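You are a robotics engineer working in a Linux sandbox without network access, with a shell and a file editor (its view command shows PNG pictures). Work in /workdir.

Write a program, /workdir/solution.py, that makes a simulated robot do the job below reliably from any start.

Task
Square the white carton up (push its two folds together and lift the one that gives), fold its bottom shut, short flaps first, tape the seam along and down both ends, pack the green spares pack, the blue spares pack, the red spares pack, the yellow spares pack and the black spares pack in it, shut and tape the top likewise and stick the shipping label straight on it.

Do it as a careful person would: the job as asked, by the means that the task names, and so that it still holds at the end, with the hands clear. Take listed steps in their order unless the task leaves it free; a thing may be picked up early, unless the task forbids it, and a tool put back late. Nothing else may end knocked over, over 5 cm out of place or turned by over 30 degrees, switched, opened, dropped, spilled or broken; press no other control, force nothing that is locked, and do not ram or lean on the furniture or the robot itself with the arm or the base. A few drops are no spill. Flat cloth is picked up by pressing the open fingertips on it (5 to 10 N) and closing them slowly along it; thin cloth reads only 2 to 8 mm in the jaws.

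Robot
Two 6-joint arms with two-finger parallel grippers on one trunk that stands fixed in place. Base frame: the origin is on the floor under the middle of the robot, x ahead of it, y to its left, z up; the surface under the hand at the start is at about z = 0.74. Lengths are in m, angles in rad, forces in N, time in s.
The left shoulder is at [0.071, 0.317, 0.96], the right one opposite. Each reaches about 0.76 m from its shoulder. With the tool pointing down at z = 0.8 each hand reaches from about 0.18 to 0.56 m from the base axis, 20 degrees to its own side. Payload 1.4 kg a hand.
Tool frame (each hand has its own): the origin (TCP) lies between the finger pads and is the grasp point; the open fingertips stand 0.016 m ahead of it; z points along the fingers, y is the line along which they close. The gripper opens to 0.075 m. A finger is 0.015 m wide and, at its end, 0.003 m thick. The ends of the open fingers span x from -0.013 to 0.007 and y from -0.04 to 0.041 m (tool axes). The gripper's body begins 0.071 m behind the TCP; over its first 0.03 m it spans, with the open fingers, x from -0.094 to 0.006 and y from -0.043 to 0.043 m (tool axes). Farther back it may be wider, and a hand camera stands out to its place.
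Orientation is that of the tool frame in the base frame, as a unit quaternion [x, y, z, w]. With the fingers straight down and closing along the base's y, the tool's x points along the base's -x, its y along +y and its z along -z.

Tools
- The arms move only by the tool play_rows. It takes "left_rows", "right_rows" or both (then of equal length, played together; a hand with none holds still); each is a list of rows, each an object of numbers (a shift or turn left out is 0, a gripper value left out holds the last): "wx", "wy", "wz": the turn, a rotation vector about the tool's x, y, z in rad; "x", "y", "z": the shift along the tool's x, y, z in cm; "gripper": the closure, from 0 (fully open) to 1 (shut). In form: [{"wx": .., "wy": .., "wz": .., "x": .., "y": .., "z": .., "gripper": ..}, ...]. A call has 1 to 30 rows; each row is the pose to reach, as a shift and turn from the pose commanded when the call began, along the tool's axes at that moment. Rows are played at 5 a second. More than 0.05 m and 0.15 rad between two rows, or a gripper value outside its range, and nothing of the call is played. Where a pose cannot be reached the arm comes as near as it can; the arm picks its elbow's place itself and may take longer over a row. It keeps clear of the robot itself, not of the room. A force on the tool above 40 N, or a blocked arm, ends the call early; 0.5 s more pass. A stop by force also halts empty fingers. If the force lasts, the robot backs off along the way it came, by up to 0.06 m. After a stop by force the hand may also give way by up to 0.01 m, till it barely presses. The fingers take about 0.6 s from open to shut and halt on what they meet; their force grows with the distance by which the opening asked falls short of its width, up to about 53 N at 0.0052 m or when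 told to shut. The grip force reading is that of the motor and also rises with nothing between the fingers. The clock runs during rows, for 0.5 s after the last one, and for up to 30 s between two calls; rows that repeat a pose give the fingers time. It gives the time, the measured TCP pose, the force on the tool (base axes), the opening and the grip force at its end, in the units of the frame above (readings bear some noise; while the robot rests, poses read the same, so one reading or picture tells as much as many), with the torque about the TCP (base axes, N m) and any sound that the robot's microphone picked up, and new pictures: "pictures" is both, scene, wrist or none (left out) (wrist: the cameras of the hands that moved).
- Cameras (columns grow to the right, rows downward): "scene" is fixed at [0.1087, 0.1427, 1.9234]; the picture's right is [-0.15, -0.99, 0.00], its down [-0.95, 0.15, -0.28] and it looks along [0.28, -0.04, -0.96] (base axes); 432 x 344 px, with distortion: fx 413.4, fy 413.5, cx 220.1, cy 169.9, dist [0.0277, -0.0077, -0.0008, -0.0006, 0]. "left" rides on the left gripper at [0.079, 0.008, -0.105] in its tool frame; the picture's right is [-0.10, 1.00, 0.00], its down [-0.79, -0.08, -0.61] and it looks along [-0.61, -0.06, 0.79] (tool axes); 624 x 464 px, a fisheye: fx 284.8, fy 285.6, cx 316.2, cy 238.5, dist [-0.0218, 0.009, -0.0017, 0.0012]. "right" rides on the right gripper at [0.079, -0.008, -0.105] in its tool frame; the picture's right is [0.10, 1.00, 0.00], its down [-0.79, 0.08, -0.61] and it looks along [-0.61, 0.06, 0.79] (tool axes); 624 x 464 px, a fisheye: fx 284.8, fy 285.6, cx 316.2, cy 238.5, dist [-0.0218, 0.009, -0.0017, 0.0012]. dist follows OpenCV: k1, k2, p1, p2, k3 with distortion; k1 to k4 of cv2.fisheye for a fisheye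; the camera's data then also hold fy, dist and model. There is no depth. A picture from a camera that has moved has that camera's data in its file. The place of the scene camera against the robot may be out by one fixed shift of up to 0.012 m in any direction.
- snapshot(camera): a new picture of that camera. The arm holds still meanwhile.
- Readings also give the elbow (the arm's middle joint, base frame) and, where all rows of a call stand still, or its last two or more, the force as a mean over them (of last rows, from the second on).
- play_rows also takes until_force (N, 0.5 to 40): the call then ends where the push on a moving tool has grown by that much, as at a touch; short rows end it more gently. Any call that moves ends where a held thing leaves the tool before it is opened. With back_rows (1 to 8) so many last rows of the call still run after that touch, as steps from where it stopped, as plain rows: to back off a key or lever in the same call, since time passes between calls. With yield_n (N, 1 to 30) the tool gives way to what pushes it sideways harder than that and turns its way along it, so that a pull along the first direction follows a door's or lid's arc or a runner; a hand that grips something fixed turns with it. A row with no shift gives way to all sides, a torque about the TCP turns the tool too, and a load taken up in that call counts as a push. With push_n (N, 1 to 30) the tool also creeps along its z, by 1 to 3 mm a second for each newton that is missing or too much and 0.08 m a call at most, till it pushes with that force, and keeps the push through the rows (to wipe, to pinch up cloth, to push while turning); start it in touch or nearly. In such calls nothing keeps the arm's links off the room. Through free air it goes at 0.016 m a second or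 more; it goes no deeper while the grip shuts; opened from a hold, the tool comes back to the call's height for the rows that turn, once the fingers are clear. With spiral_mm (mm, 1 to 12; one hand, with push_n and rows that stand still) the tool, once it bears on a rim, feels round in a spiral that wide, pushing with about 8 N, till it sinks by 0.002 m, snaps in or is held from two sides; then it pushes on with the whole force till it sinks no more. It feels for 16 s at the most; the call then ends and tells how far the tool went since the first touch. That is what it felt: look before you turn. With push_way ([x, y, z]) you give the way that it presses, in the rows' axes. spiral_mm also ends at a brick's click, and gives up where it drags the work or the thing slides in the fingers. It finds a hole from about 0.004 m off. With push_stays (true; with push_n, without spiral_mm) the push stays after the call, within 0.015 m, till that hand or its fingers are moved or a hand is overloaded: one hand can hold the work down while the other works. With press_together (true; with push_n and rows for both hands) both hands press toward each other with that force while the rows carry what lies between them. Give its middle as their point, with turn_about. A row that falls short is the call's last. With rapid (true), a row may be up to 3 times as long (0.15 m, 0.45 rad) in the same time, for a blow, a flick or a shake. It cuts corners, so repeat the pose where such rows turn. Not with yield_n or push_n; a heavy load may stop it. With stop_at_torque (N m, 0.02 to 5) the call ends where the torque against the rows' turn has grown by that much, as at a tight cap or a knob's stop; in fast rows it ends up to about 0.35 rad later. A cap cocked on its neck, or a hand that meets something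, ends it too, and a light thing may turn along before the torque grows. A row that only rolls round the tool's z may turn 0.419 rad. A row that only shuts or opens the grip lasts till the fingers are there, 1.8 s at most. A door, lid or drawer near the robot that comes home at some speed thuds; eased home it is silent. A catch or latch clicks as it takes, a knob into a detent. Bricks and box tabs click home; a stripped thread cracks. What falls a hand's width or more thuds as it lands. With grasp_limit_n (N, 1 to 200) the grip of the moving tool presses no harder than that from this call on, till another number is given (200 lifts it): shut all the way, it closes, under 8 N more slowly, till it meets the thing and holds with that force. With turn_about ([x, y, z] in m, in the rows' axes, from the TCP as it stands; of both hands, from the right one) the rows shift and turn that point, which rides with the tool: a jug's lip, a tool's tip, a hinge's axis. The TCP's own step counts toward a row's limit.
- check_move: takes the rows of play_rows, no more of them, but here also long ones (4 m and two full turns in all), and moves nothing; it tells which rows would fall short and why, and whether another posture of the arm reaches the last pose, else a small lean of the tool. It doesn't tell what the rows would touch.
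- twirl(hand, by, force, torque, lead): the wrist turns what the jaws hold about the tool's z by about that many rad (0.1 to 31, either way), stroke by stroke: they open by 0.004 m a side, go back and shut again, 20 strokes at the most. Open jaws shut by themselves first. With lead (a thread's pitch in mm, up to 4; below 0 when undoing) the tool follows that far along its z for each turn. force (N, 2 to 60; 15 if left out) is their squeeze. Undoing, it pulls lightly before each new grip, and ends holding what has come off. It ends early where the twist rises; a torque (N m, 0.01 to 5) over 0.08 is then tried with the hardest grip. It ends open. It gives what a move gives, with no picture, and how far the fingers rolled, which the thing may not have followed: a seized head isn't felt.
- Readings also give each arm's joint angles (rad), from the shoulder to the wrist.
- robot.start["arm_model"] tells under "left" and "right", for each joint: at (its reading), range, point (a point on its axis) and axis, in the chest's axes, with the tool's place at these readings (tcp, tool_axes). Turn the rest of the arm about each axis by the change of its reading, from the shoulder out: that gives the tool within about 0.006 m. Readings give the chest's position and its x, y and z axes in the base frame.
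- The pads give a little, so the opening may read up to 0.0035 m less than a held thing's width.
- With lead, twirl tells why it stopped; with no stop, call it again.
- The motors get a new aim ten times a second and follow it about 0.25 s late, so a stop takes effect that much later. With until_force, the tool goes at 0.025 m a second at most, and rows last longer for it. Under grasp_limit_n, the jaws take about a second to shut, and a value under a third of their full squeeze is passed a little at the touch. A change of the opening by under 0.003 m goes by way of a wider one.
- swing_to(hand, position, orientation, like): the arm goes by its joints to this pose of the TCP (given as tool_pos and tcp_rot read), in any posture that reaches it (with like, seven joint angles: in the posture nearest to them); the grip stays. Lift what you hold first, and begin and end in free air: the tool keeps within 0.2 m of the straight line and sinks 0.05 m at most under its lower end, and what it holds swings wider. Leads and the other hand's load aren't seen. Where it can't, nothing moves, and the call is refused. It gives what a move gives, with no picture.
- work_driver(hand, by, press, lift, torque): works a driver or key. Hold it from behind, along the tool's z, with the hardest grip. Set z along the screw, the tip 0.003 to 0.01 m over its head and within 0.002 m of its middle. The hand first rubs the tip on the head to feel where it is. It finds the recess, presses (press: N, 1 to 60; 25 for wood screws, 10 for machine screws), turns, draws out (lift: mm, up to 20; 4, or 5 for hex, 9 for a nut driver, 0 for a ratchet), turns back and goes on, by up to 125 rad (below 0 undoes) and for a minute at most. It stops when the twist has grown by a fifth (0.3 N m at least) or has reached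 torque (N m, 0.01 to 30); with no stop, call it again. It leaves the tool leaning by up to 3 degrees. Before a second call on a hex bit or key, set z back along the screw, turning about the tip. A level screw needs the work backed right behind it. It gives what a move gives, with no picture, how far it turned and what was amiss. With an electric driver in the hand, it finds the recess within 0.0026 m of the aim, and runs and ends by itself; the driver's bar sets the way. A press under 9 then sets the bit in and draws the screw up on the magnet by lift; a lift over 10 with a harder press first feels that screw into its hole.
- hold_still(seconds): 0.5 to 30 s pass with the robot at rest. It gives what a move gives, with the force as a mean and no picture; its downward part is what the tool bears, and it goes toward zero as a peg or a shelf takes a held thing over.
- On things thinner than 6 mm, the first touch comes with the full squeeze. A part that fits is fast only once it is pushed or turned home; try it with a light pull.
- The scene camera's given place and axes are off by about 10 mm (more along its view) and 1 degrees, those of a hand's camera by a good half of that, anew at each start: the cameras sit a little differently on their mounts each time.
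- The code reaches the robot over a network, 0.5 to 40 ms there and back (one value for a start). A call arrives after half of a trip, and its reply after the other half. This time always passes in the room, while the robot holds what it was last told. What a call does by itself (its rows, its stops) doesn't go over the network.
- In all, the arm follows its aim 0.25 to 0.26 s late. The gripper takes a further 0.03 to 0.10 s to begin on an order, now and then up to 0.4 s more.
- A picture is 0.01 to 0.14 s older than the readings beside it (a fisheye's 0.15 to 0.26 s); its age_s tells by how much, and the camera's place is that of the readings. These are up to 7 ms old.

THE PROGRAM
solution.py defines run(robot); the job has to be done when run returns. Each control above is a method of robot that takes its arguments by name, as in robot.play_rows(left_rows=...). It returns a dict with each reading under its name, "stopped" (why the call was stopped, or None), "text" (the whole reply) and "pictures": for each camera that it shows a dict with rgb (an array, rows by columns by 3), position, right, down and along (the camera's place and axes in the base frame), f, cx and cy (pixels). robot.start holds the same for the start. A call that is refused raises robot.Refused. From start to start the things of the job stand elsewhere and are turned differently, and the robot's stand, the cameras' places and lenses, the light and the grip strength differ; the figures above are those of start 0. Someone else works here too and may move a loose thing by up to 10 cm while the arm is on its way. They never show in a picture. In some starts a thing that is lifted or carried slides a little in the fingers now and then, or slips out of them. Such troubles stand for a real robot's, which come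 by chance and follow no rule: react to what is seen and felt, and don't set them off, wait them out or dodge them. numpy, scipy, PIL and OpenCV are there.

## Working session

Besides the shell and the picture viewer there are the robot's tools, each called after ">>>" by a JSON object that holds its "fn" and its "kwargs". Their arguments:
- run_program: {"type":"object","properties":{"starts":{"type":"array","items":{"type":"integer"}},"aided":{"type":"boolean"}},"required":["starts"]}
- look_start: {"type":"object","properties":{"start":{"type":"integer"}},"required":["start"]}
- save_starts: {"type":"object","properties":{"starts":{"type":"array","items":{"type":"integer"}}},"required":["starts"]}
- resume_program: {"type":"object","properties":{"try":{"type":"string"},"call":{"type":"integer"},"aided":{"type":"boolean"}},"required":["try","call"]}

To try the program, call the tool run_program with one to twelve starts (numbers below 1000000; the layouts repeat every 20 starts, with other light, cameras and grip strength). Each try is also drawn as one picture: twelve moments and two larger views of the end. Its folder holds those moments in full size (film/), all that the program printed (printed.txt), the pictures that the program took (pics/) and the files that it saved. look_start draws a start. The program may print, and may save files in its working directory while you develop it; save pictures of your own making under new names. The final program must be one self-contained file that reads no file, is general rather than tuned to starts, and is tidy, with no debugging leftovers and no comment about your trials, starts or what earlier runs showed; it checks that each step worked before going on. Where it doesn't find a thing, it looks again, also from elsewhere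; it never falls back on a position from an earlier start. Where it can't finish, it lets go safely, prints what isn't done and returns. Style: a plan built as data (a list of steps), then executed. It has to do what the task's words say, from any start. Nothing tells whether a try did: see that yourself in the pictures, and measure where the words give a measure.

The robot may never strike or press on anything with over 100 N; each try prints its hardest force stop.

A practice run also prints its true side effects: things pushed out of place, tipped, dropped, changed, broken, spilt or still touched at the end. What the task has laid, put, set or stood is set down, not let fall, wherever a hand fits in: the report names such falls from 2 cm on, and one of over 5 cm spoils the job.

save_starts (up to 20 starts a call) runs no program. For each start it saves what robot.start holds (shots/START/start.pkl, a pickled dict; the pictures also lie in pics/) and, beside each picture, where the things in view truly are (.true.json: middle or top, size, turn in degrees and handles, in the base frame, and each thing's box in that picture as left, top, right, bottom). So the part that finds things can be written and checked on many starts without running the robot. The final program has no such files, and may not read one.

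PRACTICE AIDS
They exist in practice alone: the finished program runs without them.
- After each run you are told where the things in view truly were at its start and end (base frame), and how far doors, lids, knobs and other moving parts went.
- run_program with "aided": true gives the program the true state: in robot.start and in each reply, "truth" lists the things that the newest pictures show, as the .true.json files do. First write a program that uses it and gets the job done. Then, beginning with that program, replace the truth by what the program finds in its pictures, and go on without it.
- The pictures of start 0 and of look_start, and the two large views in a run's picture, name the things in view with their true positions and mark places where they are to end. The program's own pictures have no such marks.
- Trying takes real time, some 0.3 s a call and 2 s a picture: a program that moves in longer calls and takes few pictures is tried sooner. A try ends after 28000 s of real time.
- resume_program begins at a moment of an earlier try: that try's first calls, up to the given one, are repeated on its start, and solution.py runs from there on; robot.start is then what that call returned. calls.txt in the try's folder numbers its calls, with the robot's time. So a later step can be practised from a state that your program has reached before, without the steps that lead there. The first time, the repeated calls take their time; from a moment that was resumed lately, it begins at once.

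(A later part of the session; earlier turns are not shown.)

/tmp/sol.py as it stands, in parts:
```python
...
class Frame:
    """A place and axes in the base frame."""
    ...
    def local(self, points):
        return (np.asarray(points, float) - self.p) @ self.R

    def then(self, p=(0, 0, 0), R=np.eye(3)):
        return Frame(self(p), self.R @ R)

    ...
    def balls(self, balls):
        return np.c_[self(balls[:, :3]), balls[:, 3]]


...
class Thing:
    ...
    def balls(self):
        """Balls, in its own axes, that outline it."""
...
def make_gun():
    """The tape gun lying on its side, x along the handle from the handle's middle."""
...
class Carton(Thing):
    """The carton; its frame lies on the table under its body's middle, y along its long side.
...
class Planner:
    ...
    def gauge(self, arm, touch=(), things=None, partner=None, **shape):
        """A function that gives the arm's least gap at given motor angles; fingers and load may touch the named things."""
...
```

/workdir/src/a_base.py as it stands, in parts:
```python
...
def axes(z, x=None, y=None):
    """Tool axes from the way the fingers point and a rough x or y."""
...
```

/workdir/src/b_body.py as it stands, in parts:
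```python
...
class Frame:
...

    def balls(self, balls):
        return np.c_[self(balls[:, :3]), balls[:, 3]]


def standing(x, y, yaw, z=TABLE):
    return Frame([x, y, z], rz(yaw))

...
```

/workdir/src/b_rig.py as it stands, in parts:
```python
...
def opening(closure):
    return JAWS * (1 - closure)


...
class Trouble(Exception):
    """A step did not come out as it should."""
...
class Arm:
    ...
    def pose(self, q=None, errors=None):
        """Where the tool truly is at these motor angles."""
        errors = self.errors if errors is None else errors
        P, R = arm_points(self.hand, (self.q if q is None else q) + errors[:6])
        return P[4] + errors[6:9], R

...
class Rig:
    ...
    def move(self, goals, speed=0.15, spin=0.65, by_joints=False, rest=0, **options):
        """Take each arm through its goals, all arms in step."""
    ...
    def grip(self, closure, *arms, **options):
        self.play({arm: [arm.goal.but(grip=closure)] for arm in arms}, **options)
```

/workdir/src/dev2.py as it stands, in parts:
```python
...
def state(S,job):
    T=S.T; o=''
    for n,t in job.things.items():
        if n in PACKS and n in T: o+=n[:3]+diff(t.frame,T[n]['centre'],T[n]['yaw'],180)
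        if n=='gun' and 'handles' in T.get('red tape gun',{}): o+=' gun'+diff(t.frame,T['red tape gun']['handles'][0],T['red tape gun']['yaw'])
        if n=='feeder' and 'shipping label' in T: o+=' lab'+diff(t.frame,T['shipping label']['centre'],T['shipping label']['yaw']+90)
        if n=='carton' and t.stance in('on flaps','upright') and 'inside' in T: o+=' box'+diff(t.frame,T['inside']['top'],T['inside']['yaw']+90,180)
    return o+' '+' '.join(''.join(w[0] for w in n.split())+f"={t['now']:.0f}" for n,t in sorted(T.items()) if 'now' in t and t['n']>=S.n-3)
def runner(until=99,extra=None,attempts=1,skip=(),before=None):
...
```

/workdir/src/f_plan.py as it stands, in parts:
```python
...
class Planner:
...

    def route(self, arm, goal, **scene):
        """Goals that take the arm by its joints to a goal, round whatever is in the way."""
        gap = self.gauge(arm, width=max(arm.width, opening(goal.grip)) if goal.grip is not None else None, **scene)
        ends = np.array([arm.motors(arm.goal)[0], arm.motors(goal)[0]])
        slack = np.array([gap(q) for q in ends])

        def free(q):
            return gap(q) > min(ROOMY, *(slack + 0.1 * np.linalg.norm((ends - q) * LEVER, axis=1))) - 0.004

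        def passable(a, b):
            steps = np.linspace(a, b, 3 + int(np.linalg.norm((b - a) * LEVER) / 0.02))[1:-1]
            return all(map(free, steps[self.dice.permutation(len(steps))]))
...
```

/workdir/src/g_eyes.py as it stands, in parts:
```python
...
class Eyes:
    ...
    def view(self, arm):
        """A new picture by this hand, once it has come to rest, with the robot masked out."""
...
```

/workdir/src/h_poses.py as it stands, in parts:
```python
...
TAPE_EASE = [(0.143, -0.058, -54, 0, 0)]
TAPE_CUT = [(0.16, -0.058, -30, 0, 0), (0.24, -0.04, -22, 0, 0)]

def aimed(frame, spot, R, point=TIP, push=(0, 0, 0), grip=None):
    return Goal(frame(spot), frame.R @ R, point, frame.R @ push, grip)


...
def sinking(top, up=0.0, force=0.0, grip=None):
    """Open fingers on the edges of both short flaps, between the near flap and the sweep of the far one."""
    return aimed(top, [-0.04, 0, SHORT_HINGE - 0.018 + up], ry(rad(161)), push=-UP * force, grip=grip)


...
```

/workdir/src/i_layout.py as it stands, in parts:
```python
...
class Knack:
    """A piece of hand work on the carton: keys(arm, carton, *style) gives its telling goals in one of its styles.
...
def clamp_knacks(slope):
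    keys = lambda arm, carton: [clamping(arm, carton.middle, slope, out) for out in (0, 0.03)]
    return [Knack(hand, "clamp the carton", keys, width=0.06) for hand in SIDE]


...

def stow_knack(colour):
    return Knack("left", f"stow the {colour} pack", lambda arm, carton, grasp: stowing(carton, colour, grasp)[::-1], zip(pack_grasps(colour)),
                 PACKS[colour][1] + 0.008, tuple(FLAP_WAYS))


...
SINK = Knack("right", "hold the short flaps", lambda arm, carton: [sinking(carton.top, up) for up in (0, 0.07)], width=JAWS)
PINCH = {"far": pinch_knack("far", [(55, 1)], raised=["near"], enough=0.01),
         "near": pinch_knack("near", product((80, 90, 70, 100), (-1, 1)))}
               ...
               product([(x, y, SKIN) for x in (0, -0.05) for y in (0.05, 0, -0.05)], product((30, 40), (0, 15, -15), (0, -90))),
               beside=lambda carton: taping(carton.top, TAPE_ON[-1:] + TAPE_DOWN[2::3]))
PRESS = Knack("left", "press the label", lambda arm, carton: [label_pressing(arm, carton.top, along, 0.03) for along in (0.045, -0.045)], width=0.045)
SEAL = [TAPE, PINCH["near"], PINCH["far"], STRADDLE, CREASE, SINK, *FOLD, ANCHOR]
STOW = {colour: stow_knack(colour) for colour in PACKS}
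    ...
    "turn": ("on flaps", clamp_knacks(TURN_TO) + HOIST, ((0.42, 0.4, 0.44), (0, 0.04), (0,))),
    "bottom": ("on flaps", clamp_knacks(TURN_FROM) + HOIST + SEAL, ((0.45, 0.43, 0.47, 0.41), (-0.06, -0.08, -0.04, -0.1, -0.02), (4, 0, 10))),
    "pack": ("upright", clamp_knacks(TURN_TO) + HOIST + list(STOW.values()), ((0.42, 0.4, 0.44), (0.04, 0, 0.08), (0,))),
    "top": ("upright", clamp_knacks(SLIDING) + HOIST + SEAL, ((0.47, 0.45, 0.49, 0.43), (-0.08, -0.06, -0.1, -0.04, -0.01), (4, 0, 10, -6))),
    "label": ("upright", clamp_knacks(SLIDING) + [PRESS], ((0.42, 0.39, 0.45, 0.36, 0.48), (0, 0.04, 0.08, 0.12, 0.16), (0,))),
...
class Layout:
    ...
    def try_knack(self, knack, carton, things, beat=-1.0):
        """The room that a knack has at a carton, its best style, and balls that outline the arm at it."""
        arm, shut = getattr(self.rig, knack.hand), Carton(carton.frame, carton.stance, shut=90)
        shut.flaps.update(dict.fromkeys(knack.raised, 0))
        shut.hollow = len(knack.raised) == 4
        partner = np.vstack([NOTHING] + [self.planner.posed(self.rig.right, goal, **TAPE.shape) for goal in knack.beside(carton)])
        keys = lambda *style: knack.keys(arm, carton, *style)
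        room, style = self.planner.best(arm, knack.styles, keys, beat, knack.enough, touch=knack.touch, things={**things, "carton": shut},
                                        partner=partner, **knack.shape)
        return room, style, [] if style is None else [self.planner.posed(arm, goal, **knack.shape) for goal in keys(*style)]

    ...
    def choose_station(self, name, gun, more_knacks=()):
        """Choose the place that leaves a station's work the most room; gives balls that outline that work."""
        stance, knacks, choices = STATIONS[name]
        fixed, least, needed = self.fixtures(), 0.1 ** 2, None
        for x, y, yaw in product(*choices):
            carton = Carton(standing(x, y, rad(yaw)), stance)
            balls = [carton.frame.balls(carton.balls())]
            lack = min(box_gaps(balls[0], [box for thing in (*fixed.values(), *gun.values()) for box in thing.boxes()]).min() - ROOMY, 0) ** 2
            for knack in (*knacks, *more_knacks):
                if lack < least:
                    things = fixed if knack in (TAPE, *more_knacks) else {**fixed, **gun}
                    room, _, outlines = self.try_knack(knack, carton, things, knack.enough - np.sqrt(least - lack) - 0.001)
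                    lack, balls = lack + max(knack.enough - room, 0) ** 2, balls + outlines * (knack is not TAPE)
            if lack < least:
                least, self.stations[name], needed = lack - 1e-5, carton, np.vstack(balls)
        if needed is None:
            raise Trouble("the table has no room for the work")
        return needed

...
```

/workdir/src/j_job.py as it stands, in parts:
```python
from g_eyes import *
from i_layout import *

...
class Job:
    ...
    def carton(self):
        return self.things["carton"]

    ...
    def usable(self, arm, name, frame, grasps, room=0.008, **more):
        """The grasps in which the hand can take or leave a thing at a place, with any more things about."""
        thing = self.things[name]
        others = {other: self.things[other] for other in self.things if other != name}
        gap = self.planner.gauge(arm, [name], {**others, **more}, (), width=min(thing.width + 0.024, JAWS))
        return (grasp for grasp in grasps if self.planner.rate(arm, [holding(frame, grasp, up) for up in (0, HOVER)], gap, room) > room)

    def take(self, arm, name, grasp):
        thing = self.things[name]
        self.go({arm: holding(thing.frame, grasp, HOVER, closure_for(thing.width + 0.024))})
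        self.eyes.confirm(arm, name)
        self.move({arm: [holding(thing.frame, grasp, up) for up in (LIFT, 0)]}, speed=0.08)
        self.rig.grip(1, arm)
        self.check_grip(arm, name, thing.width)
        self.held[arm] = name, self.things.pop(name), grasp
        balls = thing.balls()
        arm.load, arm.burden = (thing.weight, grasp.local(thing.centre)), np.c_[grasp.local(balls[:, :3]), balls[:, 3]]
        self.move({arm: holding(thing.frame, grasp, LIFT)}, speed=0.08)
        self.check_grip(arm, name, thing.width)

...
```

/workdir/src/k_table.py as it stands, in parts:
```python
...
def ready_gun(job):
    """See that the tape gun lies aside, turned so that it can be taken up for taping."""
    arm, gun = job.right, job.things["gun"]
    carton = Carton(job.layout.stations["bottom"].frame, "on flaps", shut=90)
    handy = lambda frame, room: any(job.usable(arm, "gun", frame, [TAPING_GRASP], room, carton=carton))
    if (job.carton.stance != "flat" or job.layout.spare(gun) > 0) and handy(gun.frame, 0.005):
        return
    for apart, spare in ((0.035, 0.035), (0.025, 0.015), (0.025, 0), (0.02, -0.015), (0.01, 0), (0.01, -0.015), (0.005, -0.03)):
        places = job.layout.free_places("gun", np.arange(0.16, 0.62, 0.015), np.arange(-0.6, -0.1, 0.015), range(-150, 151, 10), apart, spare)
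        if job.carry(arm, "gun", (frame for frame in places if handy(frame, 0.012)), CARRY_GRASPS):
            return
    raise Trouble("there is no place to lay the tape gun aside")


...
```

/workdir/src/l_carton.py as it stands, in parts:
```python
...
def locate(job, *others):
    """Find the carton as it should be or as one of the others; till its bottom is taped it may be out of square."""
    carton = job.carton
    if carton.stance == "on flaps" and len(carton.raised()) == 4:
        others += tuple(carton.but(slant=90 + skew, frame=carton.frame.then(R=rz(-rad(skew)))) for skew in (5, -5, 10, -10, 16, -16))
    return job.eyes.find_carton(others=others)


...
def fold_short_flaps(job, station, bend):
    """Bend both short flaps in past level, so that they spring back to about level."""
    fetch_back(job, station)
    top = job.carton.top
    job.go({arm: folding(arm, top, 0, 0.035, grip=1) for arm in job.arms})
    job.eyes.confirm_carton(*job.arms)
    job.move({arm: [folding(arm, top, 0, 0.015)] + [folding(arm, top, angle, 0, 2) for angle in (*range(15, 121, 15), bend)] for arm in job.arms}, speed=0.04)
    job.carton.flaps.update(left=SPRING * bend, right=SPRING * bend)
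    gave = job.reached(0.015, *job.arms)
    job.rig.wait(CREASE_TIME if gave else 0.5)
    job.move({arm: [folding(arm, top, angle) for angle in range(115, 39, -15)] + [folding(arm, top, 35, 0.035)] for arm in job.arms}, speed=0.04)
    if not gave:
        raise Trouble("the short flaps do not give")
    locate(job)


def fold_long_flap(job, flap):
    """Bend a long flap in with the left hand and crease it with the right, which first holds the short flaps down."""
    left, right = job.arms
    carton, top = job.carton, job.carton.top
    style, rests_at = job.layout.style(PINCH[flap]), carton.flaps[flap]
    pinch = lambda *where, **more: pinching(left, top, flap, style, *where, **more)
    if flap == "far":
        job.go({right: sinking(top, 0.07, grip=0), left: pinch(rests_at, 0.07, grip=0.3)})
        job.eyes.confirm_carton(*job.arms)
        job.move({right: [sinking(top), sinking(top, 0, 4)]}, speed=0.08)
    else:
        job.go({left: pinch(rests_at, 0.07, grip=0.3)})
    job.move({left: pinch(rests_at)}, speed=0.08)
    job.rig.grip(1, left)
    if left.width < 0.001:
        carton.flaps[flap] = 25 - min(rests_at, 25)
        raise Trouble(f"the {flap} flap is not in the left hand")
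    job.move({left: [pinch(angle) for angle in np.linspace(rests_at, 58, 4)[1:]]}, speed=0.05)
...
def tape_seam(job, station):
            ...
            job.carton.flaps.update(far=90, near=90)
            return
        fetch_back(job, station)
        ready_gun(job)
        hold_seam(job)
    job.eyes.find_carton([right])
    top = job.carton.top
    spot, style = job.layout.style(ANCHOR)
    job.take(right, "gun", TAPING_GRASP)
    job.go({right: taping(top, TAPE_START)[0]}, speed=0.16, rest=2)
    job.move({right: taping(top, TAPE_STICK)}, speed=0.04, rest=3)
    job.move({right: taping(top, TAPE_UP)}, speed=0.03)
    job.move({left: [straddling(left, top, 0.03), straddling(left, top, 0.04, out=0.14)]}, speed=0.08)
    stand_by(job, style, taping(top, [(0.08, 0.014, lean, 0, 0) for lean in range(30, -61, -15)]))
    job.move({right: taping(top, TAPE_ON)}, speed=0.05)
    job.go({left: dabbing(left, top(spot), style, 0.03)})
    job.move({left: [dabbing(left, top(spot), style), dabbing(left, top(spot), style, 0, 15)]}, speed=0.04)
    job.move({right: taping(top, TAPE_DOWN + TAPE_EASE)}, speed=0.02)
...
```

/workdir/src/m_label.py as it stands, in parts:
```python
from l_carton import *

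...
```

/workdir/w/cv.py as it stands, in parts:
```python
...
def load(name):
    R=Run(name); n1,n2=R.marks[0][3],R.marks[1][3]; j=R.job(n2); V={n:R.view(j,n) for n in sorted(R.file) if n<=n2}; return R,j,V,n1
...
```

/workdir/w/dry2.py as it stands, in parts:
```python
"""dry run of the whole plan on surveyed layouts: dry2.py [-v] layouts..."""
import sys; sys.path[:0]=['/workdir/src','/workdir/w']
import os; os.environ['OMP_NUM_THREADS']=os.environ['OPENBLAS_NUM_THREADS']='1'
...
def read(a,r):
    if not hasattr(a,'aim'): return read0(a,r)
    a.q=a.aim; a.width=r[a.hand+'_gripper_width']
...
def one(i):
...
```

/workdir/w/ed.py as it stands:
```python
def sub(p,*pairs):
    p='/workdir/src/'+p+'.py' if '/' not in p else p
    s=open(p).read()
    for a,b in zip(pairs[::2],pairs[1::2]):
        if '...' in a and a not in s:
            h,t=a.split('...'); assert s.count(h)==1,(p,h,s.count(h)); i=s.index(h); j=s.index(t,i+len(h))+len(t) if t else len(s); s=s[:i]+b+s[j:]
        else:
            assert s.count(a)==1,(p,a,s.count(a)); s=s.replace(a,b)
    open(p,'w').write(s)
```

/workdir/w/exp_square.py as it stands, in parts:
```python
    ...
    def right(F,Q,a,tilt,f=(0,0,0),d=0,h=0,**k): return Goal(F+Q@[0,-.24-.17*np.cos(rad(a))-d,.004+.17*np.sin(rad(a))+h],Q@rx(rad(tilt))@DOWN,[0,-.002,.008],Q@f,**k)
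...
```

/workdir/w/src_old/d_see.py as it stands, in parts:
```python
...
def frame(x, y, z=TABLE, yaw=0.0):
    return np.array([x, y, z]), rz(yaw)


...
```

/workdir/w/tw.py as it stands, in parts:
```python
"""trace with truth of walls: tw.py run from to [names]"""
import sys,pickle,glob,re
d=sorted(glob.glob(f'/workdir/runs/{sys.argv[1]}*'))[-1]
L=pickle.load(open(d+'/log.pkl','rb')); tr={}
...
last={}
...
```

```bash
cd /workdir; cat > /tmp/e.py <<'E'
import sys; sys.path.insert(0,'/workdir/w')
from ed import sub
sub('h_poses','TAPING_GRASP = Frame(...FAR_TILTS','''TAPING_GRASPS = {stance: Frame([0.045, 0, ROLL[2]], ry(rad(tilt)) @ rz(np.pi) @ DOWN) for stance, tilt in (("on flaps", 10), ("upright", 0))}
FAR_TILTS''',
'(0.24, -0.04, -22, 0, 0)','(0.24, -0.04, -16, 0, 0)',
'''    """Open fingers on the edges of both short flaps, between the near flap and the sweep of the far one."""
    return aimed(top, [-0.04, 0, SHORT_HINGE - 0.018 + up]''','''    """Fingers spread between the edges of both short flaps, clear of the near flap and of the sweep of the far one."""
    return aimed(top, [-0.032, 0, SHORT_HINGE - 0.012 + up]''',
'def taping(top, way, grasp=TAPING_GRASP):...def label_place','''def taping(carton, way):
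    grasp = TAPING_GRASPS[carton.stance]
    return [aimed(carton.top, [0, y, z], axes(-X, rx(rad(lean)) @ -UP) @ grasp.R, grasp.local(ROLLER), [0, along, -down]) for y, z, lean, along, down in way]


def label_place''')
sub('b_body','''    def balls(self, balls):
        return np.c_[self(balls[:, :3]), balls[:, 3]]
''','''    def balls(self, balls):
        return np.c_[self(balls[:, :3]), balls[:, 3]]

    def inverse(self):
        return Frame(-self.p @ self.R, self.R.T)
''')
sub('i_layout','def stow_knack(colour):','''def tape_knack(stance):
    """Running the tape gun, with an allowance for the way the carton creeps while its flaps are folded."""
    def keys(arm, carton):
        crept = Carton(carton.frame.then(Y * 0.012), stance)
        return taping(crept, TAPE_DOWN[2:4] + TAPE_EASE + TAPE_CUT) + taping(carton, TAPE_START + TAPE_UP[2::5] + TAPE_ON)

    return Knack("right", "run the tape gun", keys, width=0.022, burden=TAPING_GRASPS[stance].inverse().balls(make_gun().balls()))


def stow_knack(colour):''','TAPE = Knack("right", "run...ANCHOR = ','TAPE = {stance: tape_knack(stance) for stance in TAPING_GRASPS}\nANCHOR = ',
'taping(carton.top, TAPE_ON[-1:]','taping(carton, TAPE_ON[-1:]','SEAL = [TAPE, ','SEAL = [',
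'clamp_knacks(TURN_FROM) + HOIST + SEAL','[TAPE["on flaps"]] + SEAL + clamp_knacks(TURN_FROM) + HOIST','clamp_knacks(SLIDING) + HOIST + SEAL','[TAPE["upright"]] + SEAL + clamp_knacks(SLIDING) + HOIST',
'**TAPE.shape','**TAPE[carton.stance].shape','knack in (TAPE, *more_knacks)','knack in (*TAPE.values(), *more_knacks)','(knack is not TAPE)','(knack not in TAPE.values())',
'[(55, 1)], raised','[(55, 1), (50, 1)], raised')
sub('k_table','[TAPING_GRASP], room','[TAPING_GRASPS[stance]], room','''    carton = Carton(job.layout.stations["bottom"].frame, "on flaps", shut=90)
    handy = lambda frame, room: any(job.usable(arm, "gun", frame, [TAPING_GRASPS[stance]], room, carton=carton))
''','''    cartons = [Carton(job.layout.stations[name].frame, STATIONS[name][0], shut=90) for name in ("bottom", "top")]
    handy = lambda frame, room: all(any(job.usable(arm, "gun", frame, [TAPING_GRASPS[carton.stance]], room, carton=carton)) for carton in cartons)
''')
sub('j_job','for up in (0, HOVER)], gap','for up in np.linspace(0, HOVER, 4)], gap',
'''        balls = thing.balls()
        arm.load, arm.burden = (thing.weight, grasp.local(thing.centre)), np.c_[grasp.local(balls[:, :3]), balls[:, 3]]''',
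'''        arm.load, arm.burden = (thing.weight, grasp.local(thing.centre)), grasp.inverse().balls(thing.balls())''')
sub('l_carton','sinking(top, 0.07, grip=0)','sinking(top, 0.07, grip=0.35)',
'''        job.move({right: [sinking(top), sinking(top, 0, 4)]}, speed=0.08)''','''        job.move({right: sinking(top, 0.018)}, speed=0.08)
        job.rig.grip(0, right)
        job.move({right: sinking(top, 0, 4)}, speed=0.04)''',
'job.take(right, "gun", TAPING_GRASP)','job.take(right, "gun", TAPING_GRASPS[carton.stance])',
'''    top = job.carton.top
    spot, style = job.layout.style(ANCHOR)''','''    carton, top = job.carton, job.carton.top
    if min(map(right.margin, taping(carton, TAPE_START + TAPE_UP + TAPE_DOWN + TAPE_CUT))) < -0.04:
        raise Trouble("the carton has crept out of the tape gun's reach")
    spot, style = job.layout.style(ANCHOR)''')
s=open('/workdir/src/l_carton.py').read().replace('taping(top,','taping(carton,'); open('/workdir/src/l_carton.py','w').write(s)
sub('f_plan','''        gap = self.gauge(arm, width=max(arm.width, opening(goal.grip)) if goal.grip is not None else None, **scene)
''','''        clear = self.gauge(arm, width=max(arm.width, opening(goal.grip)) if goal.grip is not None else None, **scene)
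        gap = lambda q: np.array([clear(q), self.over_table(arm, q)])
''','''            return gap(q) > min(ROOMY, *(slack + 0.1 * np.linalg.norm((ends - q) * LEVER, axis=1))) - 0.004
''','''            wanted = slack + 0.1 * np.linalg.norm((ends - q) * LEVER, axis=1, keepdims=True)
            return np.all(gap(q) > np.minimum(ROOMY, wanted.min(0)) - 0.004)
''','''    def route(self, arm''','''    def over_table(self, arm, q):
        """How far a carried thing is inside the part of the table on which it would stay if it fell."""
        if not arm.load:
            return ROOMY
        spot = self.things["table"].frame.local(Frame(*arm.pose(q))(arm.load[1]))
        return np.min(TABLE_SIZE / 2 - np.abs(spot[:2] - TABLE_SIZE / 2)) - 0.08

    def route(self, arm''')
E
python /tmp/e.py; grep -n "TAPING_GRASP\b\|GUN_IN" src/*.py; cat > solution.py <<'E'
import sys; sys.path.insert(0,'/workdir/src')
from dev2 import *
import l_carton
V=[]
def before(S,job):
    s0=l_carton.sinking; l_carton.sinking=lambda top,*a,**k: s0(top.then(-Y*.006),*a,**k)
def extra(S,job):
    a=job.right; gun=job.things['gun']; G0=TAPING_GRASPS['on flaps']
    def snap(G):
        v=job.eyes.view(a); V.append((v,G,dict(S.T['red tape gun']),a.pose())); v.arm=None
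    try:
        for dx,dz,t in((0,0,10),(0,0,0),(-.01,.008,0),(0,.005,-15),(.005,0,25)):
            G=Frame([.045+dx,0,ROLL[2]+dz],ry(rad(t))@rz(np.pi)@DOWN)
            job.take(a,'gun',G); snap(G); TAPING_GRASPS['on flaps']=G
            if -1<t<11: job.go({a:taping(job.carton,TAPE_START)[0].but([0,-.01,.01])},speed=.16); snap(G)
            job.put(a)
        for G in CARRY_GRASPS[::2]: job.take(a,'gun',G); snap(G); job.put(a)
    finally: pickle.dump(V,open('views.pkl','wb'))
run=runner(until=10,attempts=1,before=before,extra=extra)
E
python w/dry2.py 2 9 15 16 | cut -c1-300
```

```text
2:s(44,8,0) t(42,4,0) b(47,-2,10) p(44,8,0) t(49,-10,0) l(48,8,0) G(22,-33,70) spare 0.017 DONE sim 860 calls 330 cpu 26
   clamp:87 r hit 0.005; unclamp:92 r hit 0.004
9:s(44,4,0) t(40,4,0) b(47,-6,4) p(40,8,0) t(45,-8,0) l(42,8,0) G(28,-16,-90) spare 0.027 DONE sim 852 calls 327 cpu 19
   clamp:87 r hit 0.004; clamp:85 r m -0.003; clamp:87 r m -0.011; tip_over:117 r m 0.033; tape_seam:267 r hit 0.007; tape_seam:268 r hit 0.0; clamp:85 r hit 0.006; unclamp:92 r m 0.012; lay_label:21 r hit 0.008
15:s(44,4,0) t(42,0,0) b(47,-6,4) p(44,8,0) t(49,-10,0) l(45,8,0) G(26,-21,-70) spare 0.026 DONE sim 847 calls 318 cpu 22
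   take:64 r hit 0.007; put:76 r hit 0.007
16:s(44,4,0) t(42,0,0) b(47,-6,4) p(44,8,0) t(49,-10,0) l(42,0,0) G(34,-24,-80) spare 0.023
   FAIL tape the bottom: Trouble('the right hand finds no clear way to [ 0.348 -0.284  0.804]') ['tape_seam:279', 'put:76', 'go:26', 'go:141'] sim 376 calls 143 cpu 17
   
```

>>> {"fn": "resume_program", "kwargs": {"try": "084_start38", "call": 197, "aided": true}}

```text
start 38: the program ran to its end; ended at 346 s after 4 calls; force stops 2, the hardest at 68 N; side effects: none; picture: runs/086_start38/film.png
truly, at the start (base frame, m): white carton middle [0.35, 0.09, 0.742], turned -90.0 degrees; spares pack middle [0.594, 0.286, 0.76], turned 3.0 degrees; white carton inside top [0.305, 0.09, 0.828], turned -90.0 degrees; spares pack middle [0.391, 0.357, 0.756], turned 162.0 degrees; spares pack middle [0.32, 0.471, 0.753], turned -152.0 degrees; spares pack middle [0.238, 0.257, 0.755], turned -50.0 degrees; spares pack middle [0.516, 0.392, 0.752], turned -65.0 degrees; shipping label middle [0.455, -0.455, 0.815], turned -90.0 degrees; white carton back bottom flap middle [0.256, -0.08, 0.752], turned to 0.0 degrees (shut 90.0, open 0.0); white carton front bottom flap middle [0.256, 0.09, 0.742], turned to 0.0 degrees (shut 90.0, open 0.0); white carton left bottom flap middle [0.26, 0.125, 0.749], turned to 0.0 degrees (shut 90.0, open 0.0); white carton back wall middle [0.35, -0.08, 0.752], turned to 178.0 degrees (shut 90.0, open 0.0); white carton left wall middle [0.35, 0.125, 0.749], turned to 2.0 degrees (shut 90.0, open 0.0); white carton back top flap middle [0.444, -0.08, 0.752], turned to 0.0 degrees (shut 90.0, open 0.0); white carton front top flap middle [0.444, 0.09, 0.742], turned to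 0.0 degrees (shut 90.0, open 0.0); white carton left top flap middle [0.44, 0.125, 0.749], turned to 0.0 degrees (shut 90.0, open 0.0)
truly, at the end (base frame, m): spares pack middle [0.594, 0.286, 0.76], turned 3.0 degrees; white carton inside top [0.313, 0.048, 0.828], turned -99.0 degrees; spares pack middle [0.322, 0.372, 0.756], turned 61.0 degrees; spares pack middle [0.32, 0.471, 0.753], turned -152.0 degrees; spares pack middle [0.23, 0.277, 0.755], turned -107.0 degrees; spares pack middle [0.516, 0.392, 0.752], turned -65.0 degrees; shipping label middle [0.455, -0.455, 0.815], turned -90.0 degrees; white carton back top flap middle [0.425, -0.141, 0.759], turned to 0.2 degrees (shut 90.0, open 0.0); white carton back wall middle [0.332, -0.127, 0.76], turned to 175.3 degrees (shut 90.0, open 0.0); white carton left top flap middle [0.452, 0.062, 0.753], turned to 0.0 degrees (shut 90.0, open 0.0); white carton front top flap middle [0.45, 0.027, 0.742], turned to 0.4 degrees (shut 90.0, open 0.0); white carton left wall middle [0.363, 0.076, 0.753], turned to 4.7 degrees (shut 90.0, open 0.0); white carton back bottom flap middle [0.239, -0.112, 0.76], turned to 0.0 degrees (shut 90.0, open 0.0); carton leaflet middle [0.734, -0.005, 0.873], turned -90.0 degrees; white carton front bottom flap middle [0.265, 0.055, 0.742], turned to 0.1 degrees (shut 90.0, open 0.0); white carton left bottom flap middle [0.274, 0.089, 0.752], turned to 0.4 degrees (shut 90.0, open 0.0)
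truly, parts that move: white carton back bottom flap turns from 90 (shut) to 0 (open) degrees: 0 at the start, 0 to 0 on the way, 0 at the end; white carton front bottom flap turns from 90 (shut) to 0 (open) degrees: 0 at the start, 0 to 0.1 on the way, 0.1 at the end; white carton left bottom flap turns from 90 (shut) to 0 (open) degrees: 0 at the start, 0 to 0.5 on the way, 0.4 at the end; white carton back wall turns from 90 (shut) to 0 (open) degrees: 178 at the start, 114.2 to 178 on the way, 175.3 at the end; white carton left wall turns from 90 (shut) to 0 (open) degrees: 2 at the start, 2 to 65.8 on the way, 4.7 at the end; white carton back top flap turns from 90 (shut) to 0 (open) degrees: 0 at the start, 0 to 0.2 on the way, 0.2 at the end; white carton front top flap turns from 90 (shut) to 0 (open) degrees: 0 at the start, 0 to 0.4 on the way, 0.4 at the end; white carton left top flap turns from 90 (shut) to 0 (open) degrees: 0 at the start, 0 to 0 on the way, 0 at the end

 ['fold_long_flaps:238', 'fold_long_flap:193', 'confirm_carton:138'] Trouble('the carton was not where it had been')
t 346.0 real 4
```

```bash
cd /workdir; python w/tw.py 086 197 262 "bottom flap" | sed 's/ F\[/F[/g; s/fold_long_flap/flf/; s/ m[0-9.-]* / /g; s/, 0.921//' | cut -c1-130 | grep -v "play_rows\|snapshot\|hold_still" | sed -n '1,9p;28,45p'; grep taped runs/086*/trace.txt
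```

```text
198 345 flf:192 R e[1 -2 2]F[-1 0 1] w49.0 L e[-1 -1 2]F[-5 -1 0] w52.6  | bbf=0 rbf=0 in=[0.313, 0.048, 0.828] -9
```

```bash
cd /workdir; wc src/*.py; cat solution.py; cat src/dev2.py
```

```text
   105    525   3204 src/a_base.py
    76    446   3286 src/b_body.py
   202   1099   9158 src/b_rig.py
    29    148   1237 src/c_cam.py
   177   1330  10459 src/d_see.py
    61    233   3411 src/dev.py
    66    304   4588 src/dev2.py
   197   1240   9433 src/e_world.py
   165    996   8698 src/f_plan.py
   162   1171   9846 src/g_eyes.py
   170   1333   8978 src/h_poses.py
   158   1290  10579 src/i_layout.py
   110    530   5080 src/j_job.py
   181   1159  10279 src/k_table.py
   281   1578  13893 src/l_carton.py
    52    256   2601 src/m_label.py
    51    247   1958 src/n_run.py
  2243  13885 116688 total
import sys; sys.path.insert(0,'/workdir/src')
from dev2 import *
import l_carton
V=[]
def before(S,job):
    s0=l_carton.sinking; l_carton.sinking=lambda top,*a,**k: s0(top.then(-Y*.006),*a,**k)
def extra(S,job):
    a=job.right; gun=job.things['gun']; G0=TAPING_GRASPS['on flaps']
    def snap(G):
        v=job.eyes.view(a); V.append((v,G,dict(S.T['red tape gun']),a.pose())); v.arm=None
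    try:
        for dx,dz,t in((0,0,10),(0,0,0),(-.01,.008,0),(0,.005,-15),(.005,0,25)):
            G=Frame([.045+dx,0,ROLL[2]+dz],ry(rad(t))@rz(np.pi)@DOWN)
            job.take(a,'gun',G); snap(G); TAPING_GRASPS['on flaps']=G
            if -1<t<11: job.go({a:taping(job.carton,TAPE_START)[0].but([0,-.01,.01])},speed=.16); snap(G)
            job.put(a)
        for G in CARRY_GRASPS[::2]: job.take(a,'gun',G); snap(G); job.put(a)
    finally: pickle.dump(V,open('views.pkl','wb'))
run=runner(until=10,attempts=1,before=before,extra=extra)
"""development runner: runs steps of PLAN with logging, checkpoints for resume"""
from n_run import *
from dev import Spy,sys,time,pickle,glob,os,traceback
import copy as cp, g_eyes, b_rig, io
def key(r): return np.r_[r['clock']*.0002,r['left_tool_pos'],r['right_tool_pos'],r['left_gripper_width'],r['right_gripper_width']]
def freeze(job):
    r,l,v=job.rig.robot,job.rig.last,job.__dict__.pop('first_views',None); job.rig.robot=job.rig.last=None
    b=pickle.dumps(job); job.rig.robot,job.rig.last,job.first_views=r,l,v; return b
def diff(f,p,yaw,per=360): return '(%+.0f %+.0f %+.1f)'%(*(1000*(f.p[:2]-np.array(p)[:2])),wrap(np.degrees(f.yaw)-yaw,per))
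LOG=io.StringIO()
def log(*a): print(*a,file=LOG)
def where(): return next((f'{f.name}:{f.lineno}' for f in traceback.extract_stack()[::-1] if os.path.basename(f.filename)[:2] in('k_','l_','m_','j_') and f.name not in('move','go')),'')
def instrument(S):
    if hasattr(Rig,'_play'): return
    Rig._play,Eyes._misfit,search0,fit0=Rig.play,Eyes.misfit,g_eyes.search,g_eyes.fit
    def play(g,paths,**k):
        try: g._play(paths,**k)
        finally:
            r=g.last; log(f'#{g.robot.n} t={r["clock"]:.0f} {where()}',*[f'{a.hand[0].upper()} e{((a.where(a.goal.point)-a.goal.spot)*1000).round().astype(int)} F{np.round(r[a.hand+"_contact_force"]).astype(int)} w{a.width*1000:.1f} m{a.margin(a.goal):.2f}' for a in paths],r.get('heard',''),r['stopped'] or '')
    def misfit(e,v,c,*a): m=e._misfit(v,c,*a); log(f'   #{e.rig.robot.n} misfit {m:.3f}',c.stance,c.slant,c.frame.p[:2],'%.1f'%np.degrees(c.frame.yaw)); return m
    def search(*a): r=search0(*a); log('   search %.2f'%r[0],a[1][0][0]); return r
    def fit(v,t,re,*a): r=fit0(v,t,re,*a); LOG.write(f'   fit {r} {len(v)}'+'\n'*(re is CLOSE or len(v)>5)); return r
    taped0=Eyes.taped
    def taped(*a): r=taped0(*a); log('   taped %.2f'%r); return r
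    Eyes.taped=taped
    Rig.play,Eyes.misfit,g_eyes.search,g_eyes.fit=play,misfit,search,fit
def state(S,job):
    T=S.T; o=''
    for n,t in job.things.items():
        if n in PACKS and n in T: o+=n[:3]+diff(t.frame,T[n]['centre'],T[n]['yaw'],180)
        if n=='gun' and 'handles' in T.get('red tape gun',{}): o+=' gun'+diff(t.frame,T['red tape gun']['handles'][0],T['red tape gun']['yaw'])
        if n=='feeder' and 'shipping label' in T: o+=' lab'+diff(t.frame,T['shipping label']['centre'],T['shipping label']['yaw']+90)
        if n=='carton' and t.stance in('on flaps','upright') and 'inside' in T: o+=' box'+diff(t.frame,T['inside']['top'],T['inside']['yaw']+90,180)
    return o+' '+' '.join(''.join(w[0] for w in n.split())+f"={t['now']:.0f}" for n,t in sorted(T.items()) if 'now' in t and t['n']>=S.n-3)
def runner(until=99,extra=None,attempts=1,skip=(),before=None):
    def run(robot):
        S=Spy(robot); S.say=log; instrument(S); marks=[]; first=0
        if robot.start.get('clock',0)>0:
            best=(9,None)
            for f in sorted(glob.glob('/workdir/runs/*/job.pkl'))[-40:]:
                for k,*a in pickle.load(open(f,'rb')):
                    d=np.abs(k-key(robot.start)).max()
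                    if d<=best[0]: best=(d,a)
            if best[0]>.003: print('NO MATCH',best[0])
            first,b,S.n,T=best[1]; job=pickle.loads(b); S.T={**T,**S.T}; job.rig.robot=S; job.rig.note(robot.start)
            if 'carton' in job.things and job.carton.stance=='flat': job.carton.slant=2
            job.__dict__.setdefault('overbend',129)
            first=[s[0] for s in PLAN].index(first)+1
        else: job=Job(S); job.rig.last=robot.start
        try:
            if before: before(S,job)
            for i,(what,action,*args) in list(enumerate(PLAN))[first:until]:
                if i in skip: continue
                for k in range(attempts):
                    job.retrying=k>0
                    try: action(job,*args); break
                    except Trouble as e:
                        if k==attempts-1: raise
                        print('TROUBLE',S.n,what,e); log('TROUBLE',e); job.let_go()
                marks.append((key(job.rig.last),what,freeze(job),S.n,dict(S.T)))
                log(f'== {i} {what}',state(S,job)); print(S.n,end=' ')
            if extra: extra(S,job)
        except Exception: print('\n',[f'{f.name}:{f.lineno}' for f in traceback.extract_tb(sys.exc_info()[2])][1:],repr(sys.exc_info()[1])[:200])
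        finally:
            pickle.dump(marks,open('job.pkl','wb')); pickle.dump(S.log,open('log.pkl','wb')); open('trace.txt','w').write(LOG.getvalue()); print('t',job.rig.last['clock'],'real',round(time.time()-S.t0))
    return run
```

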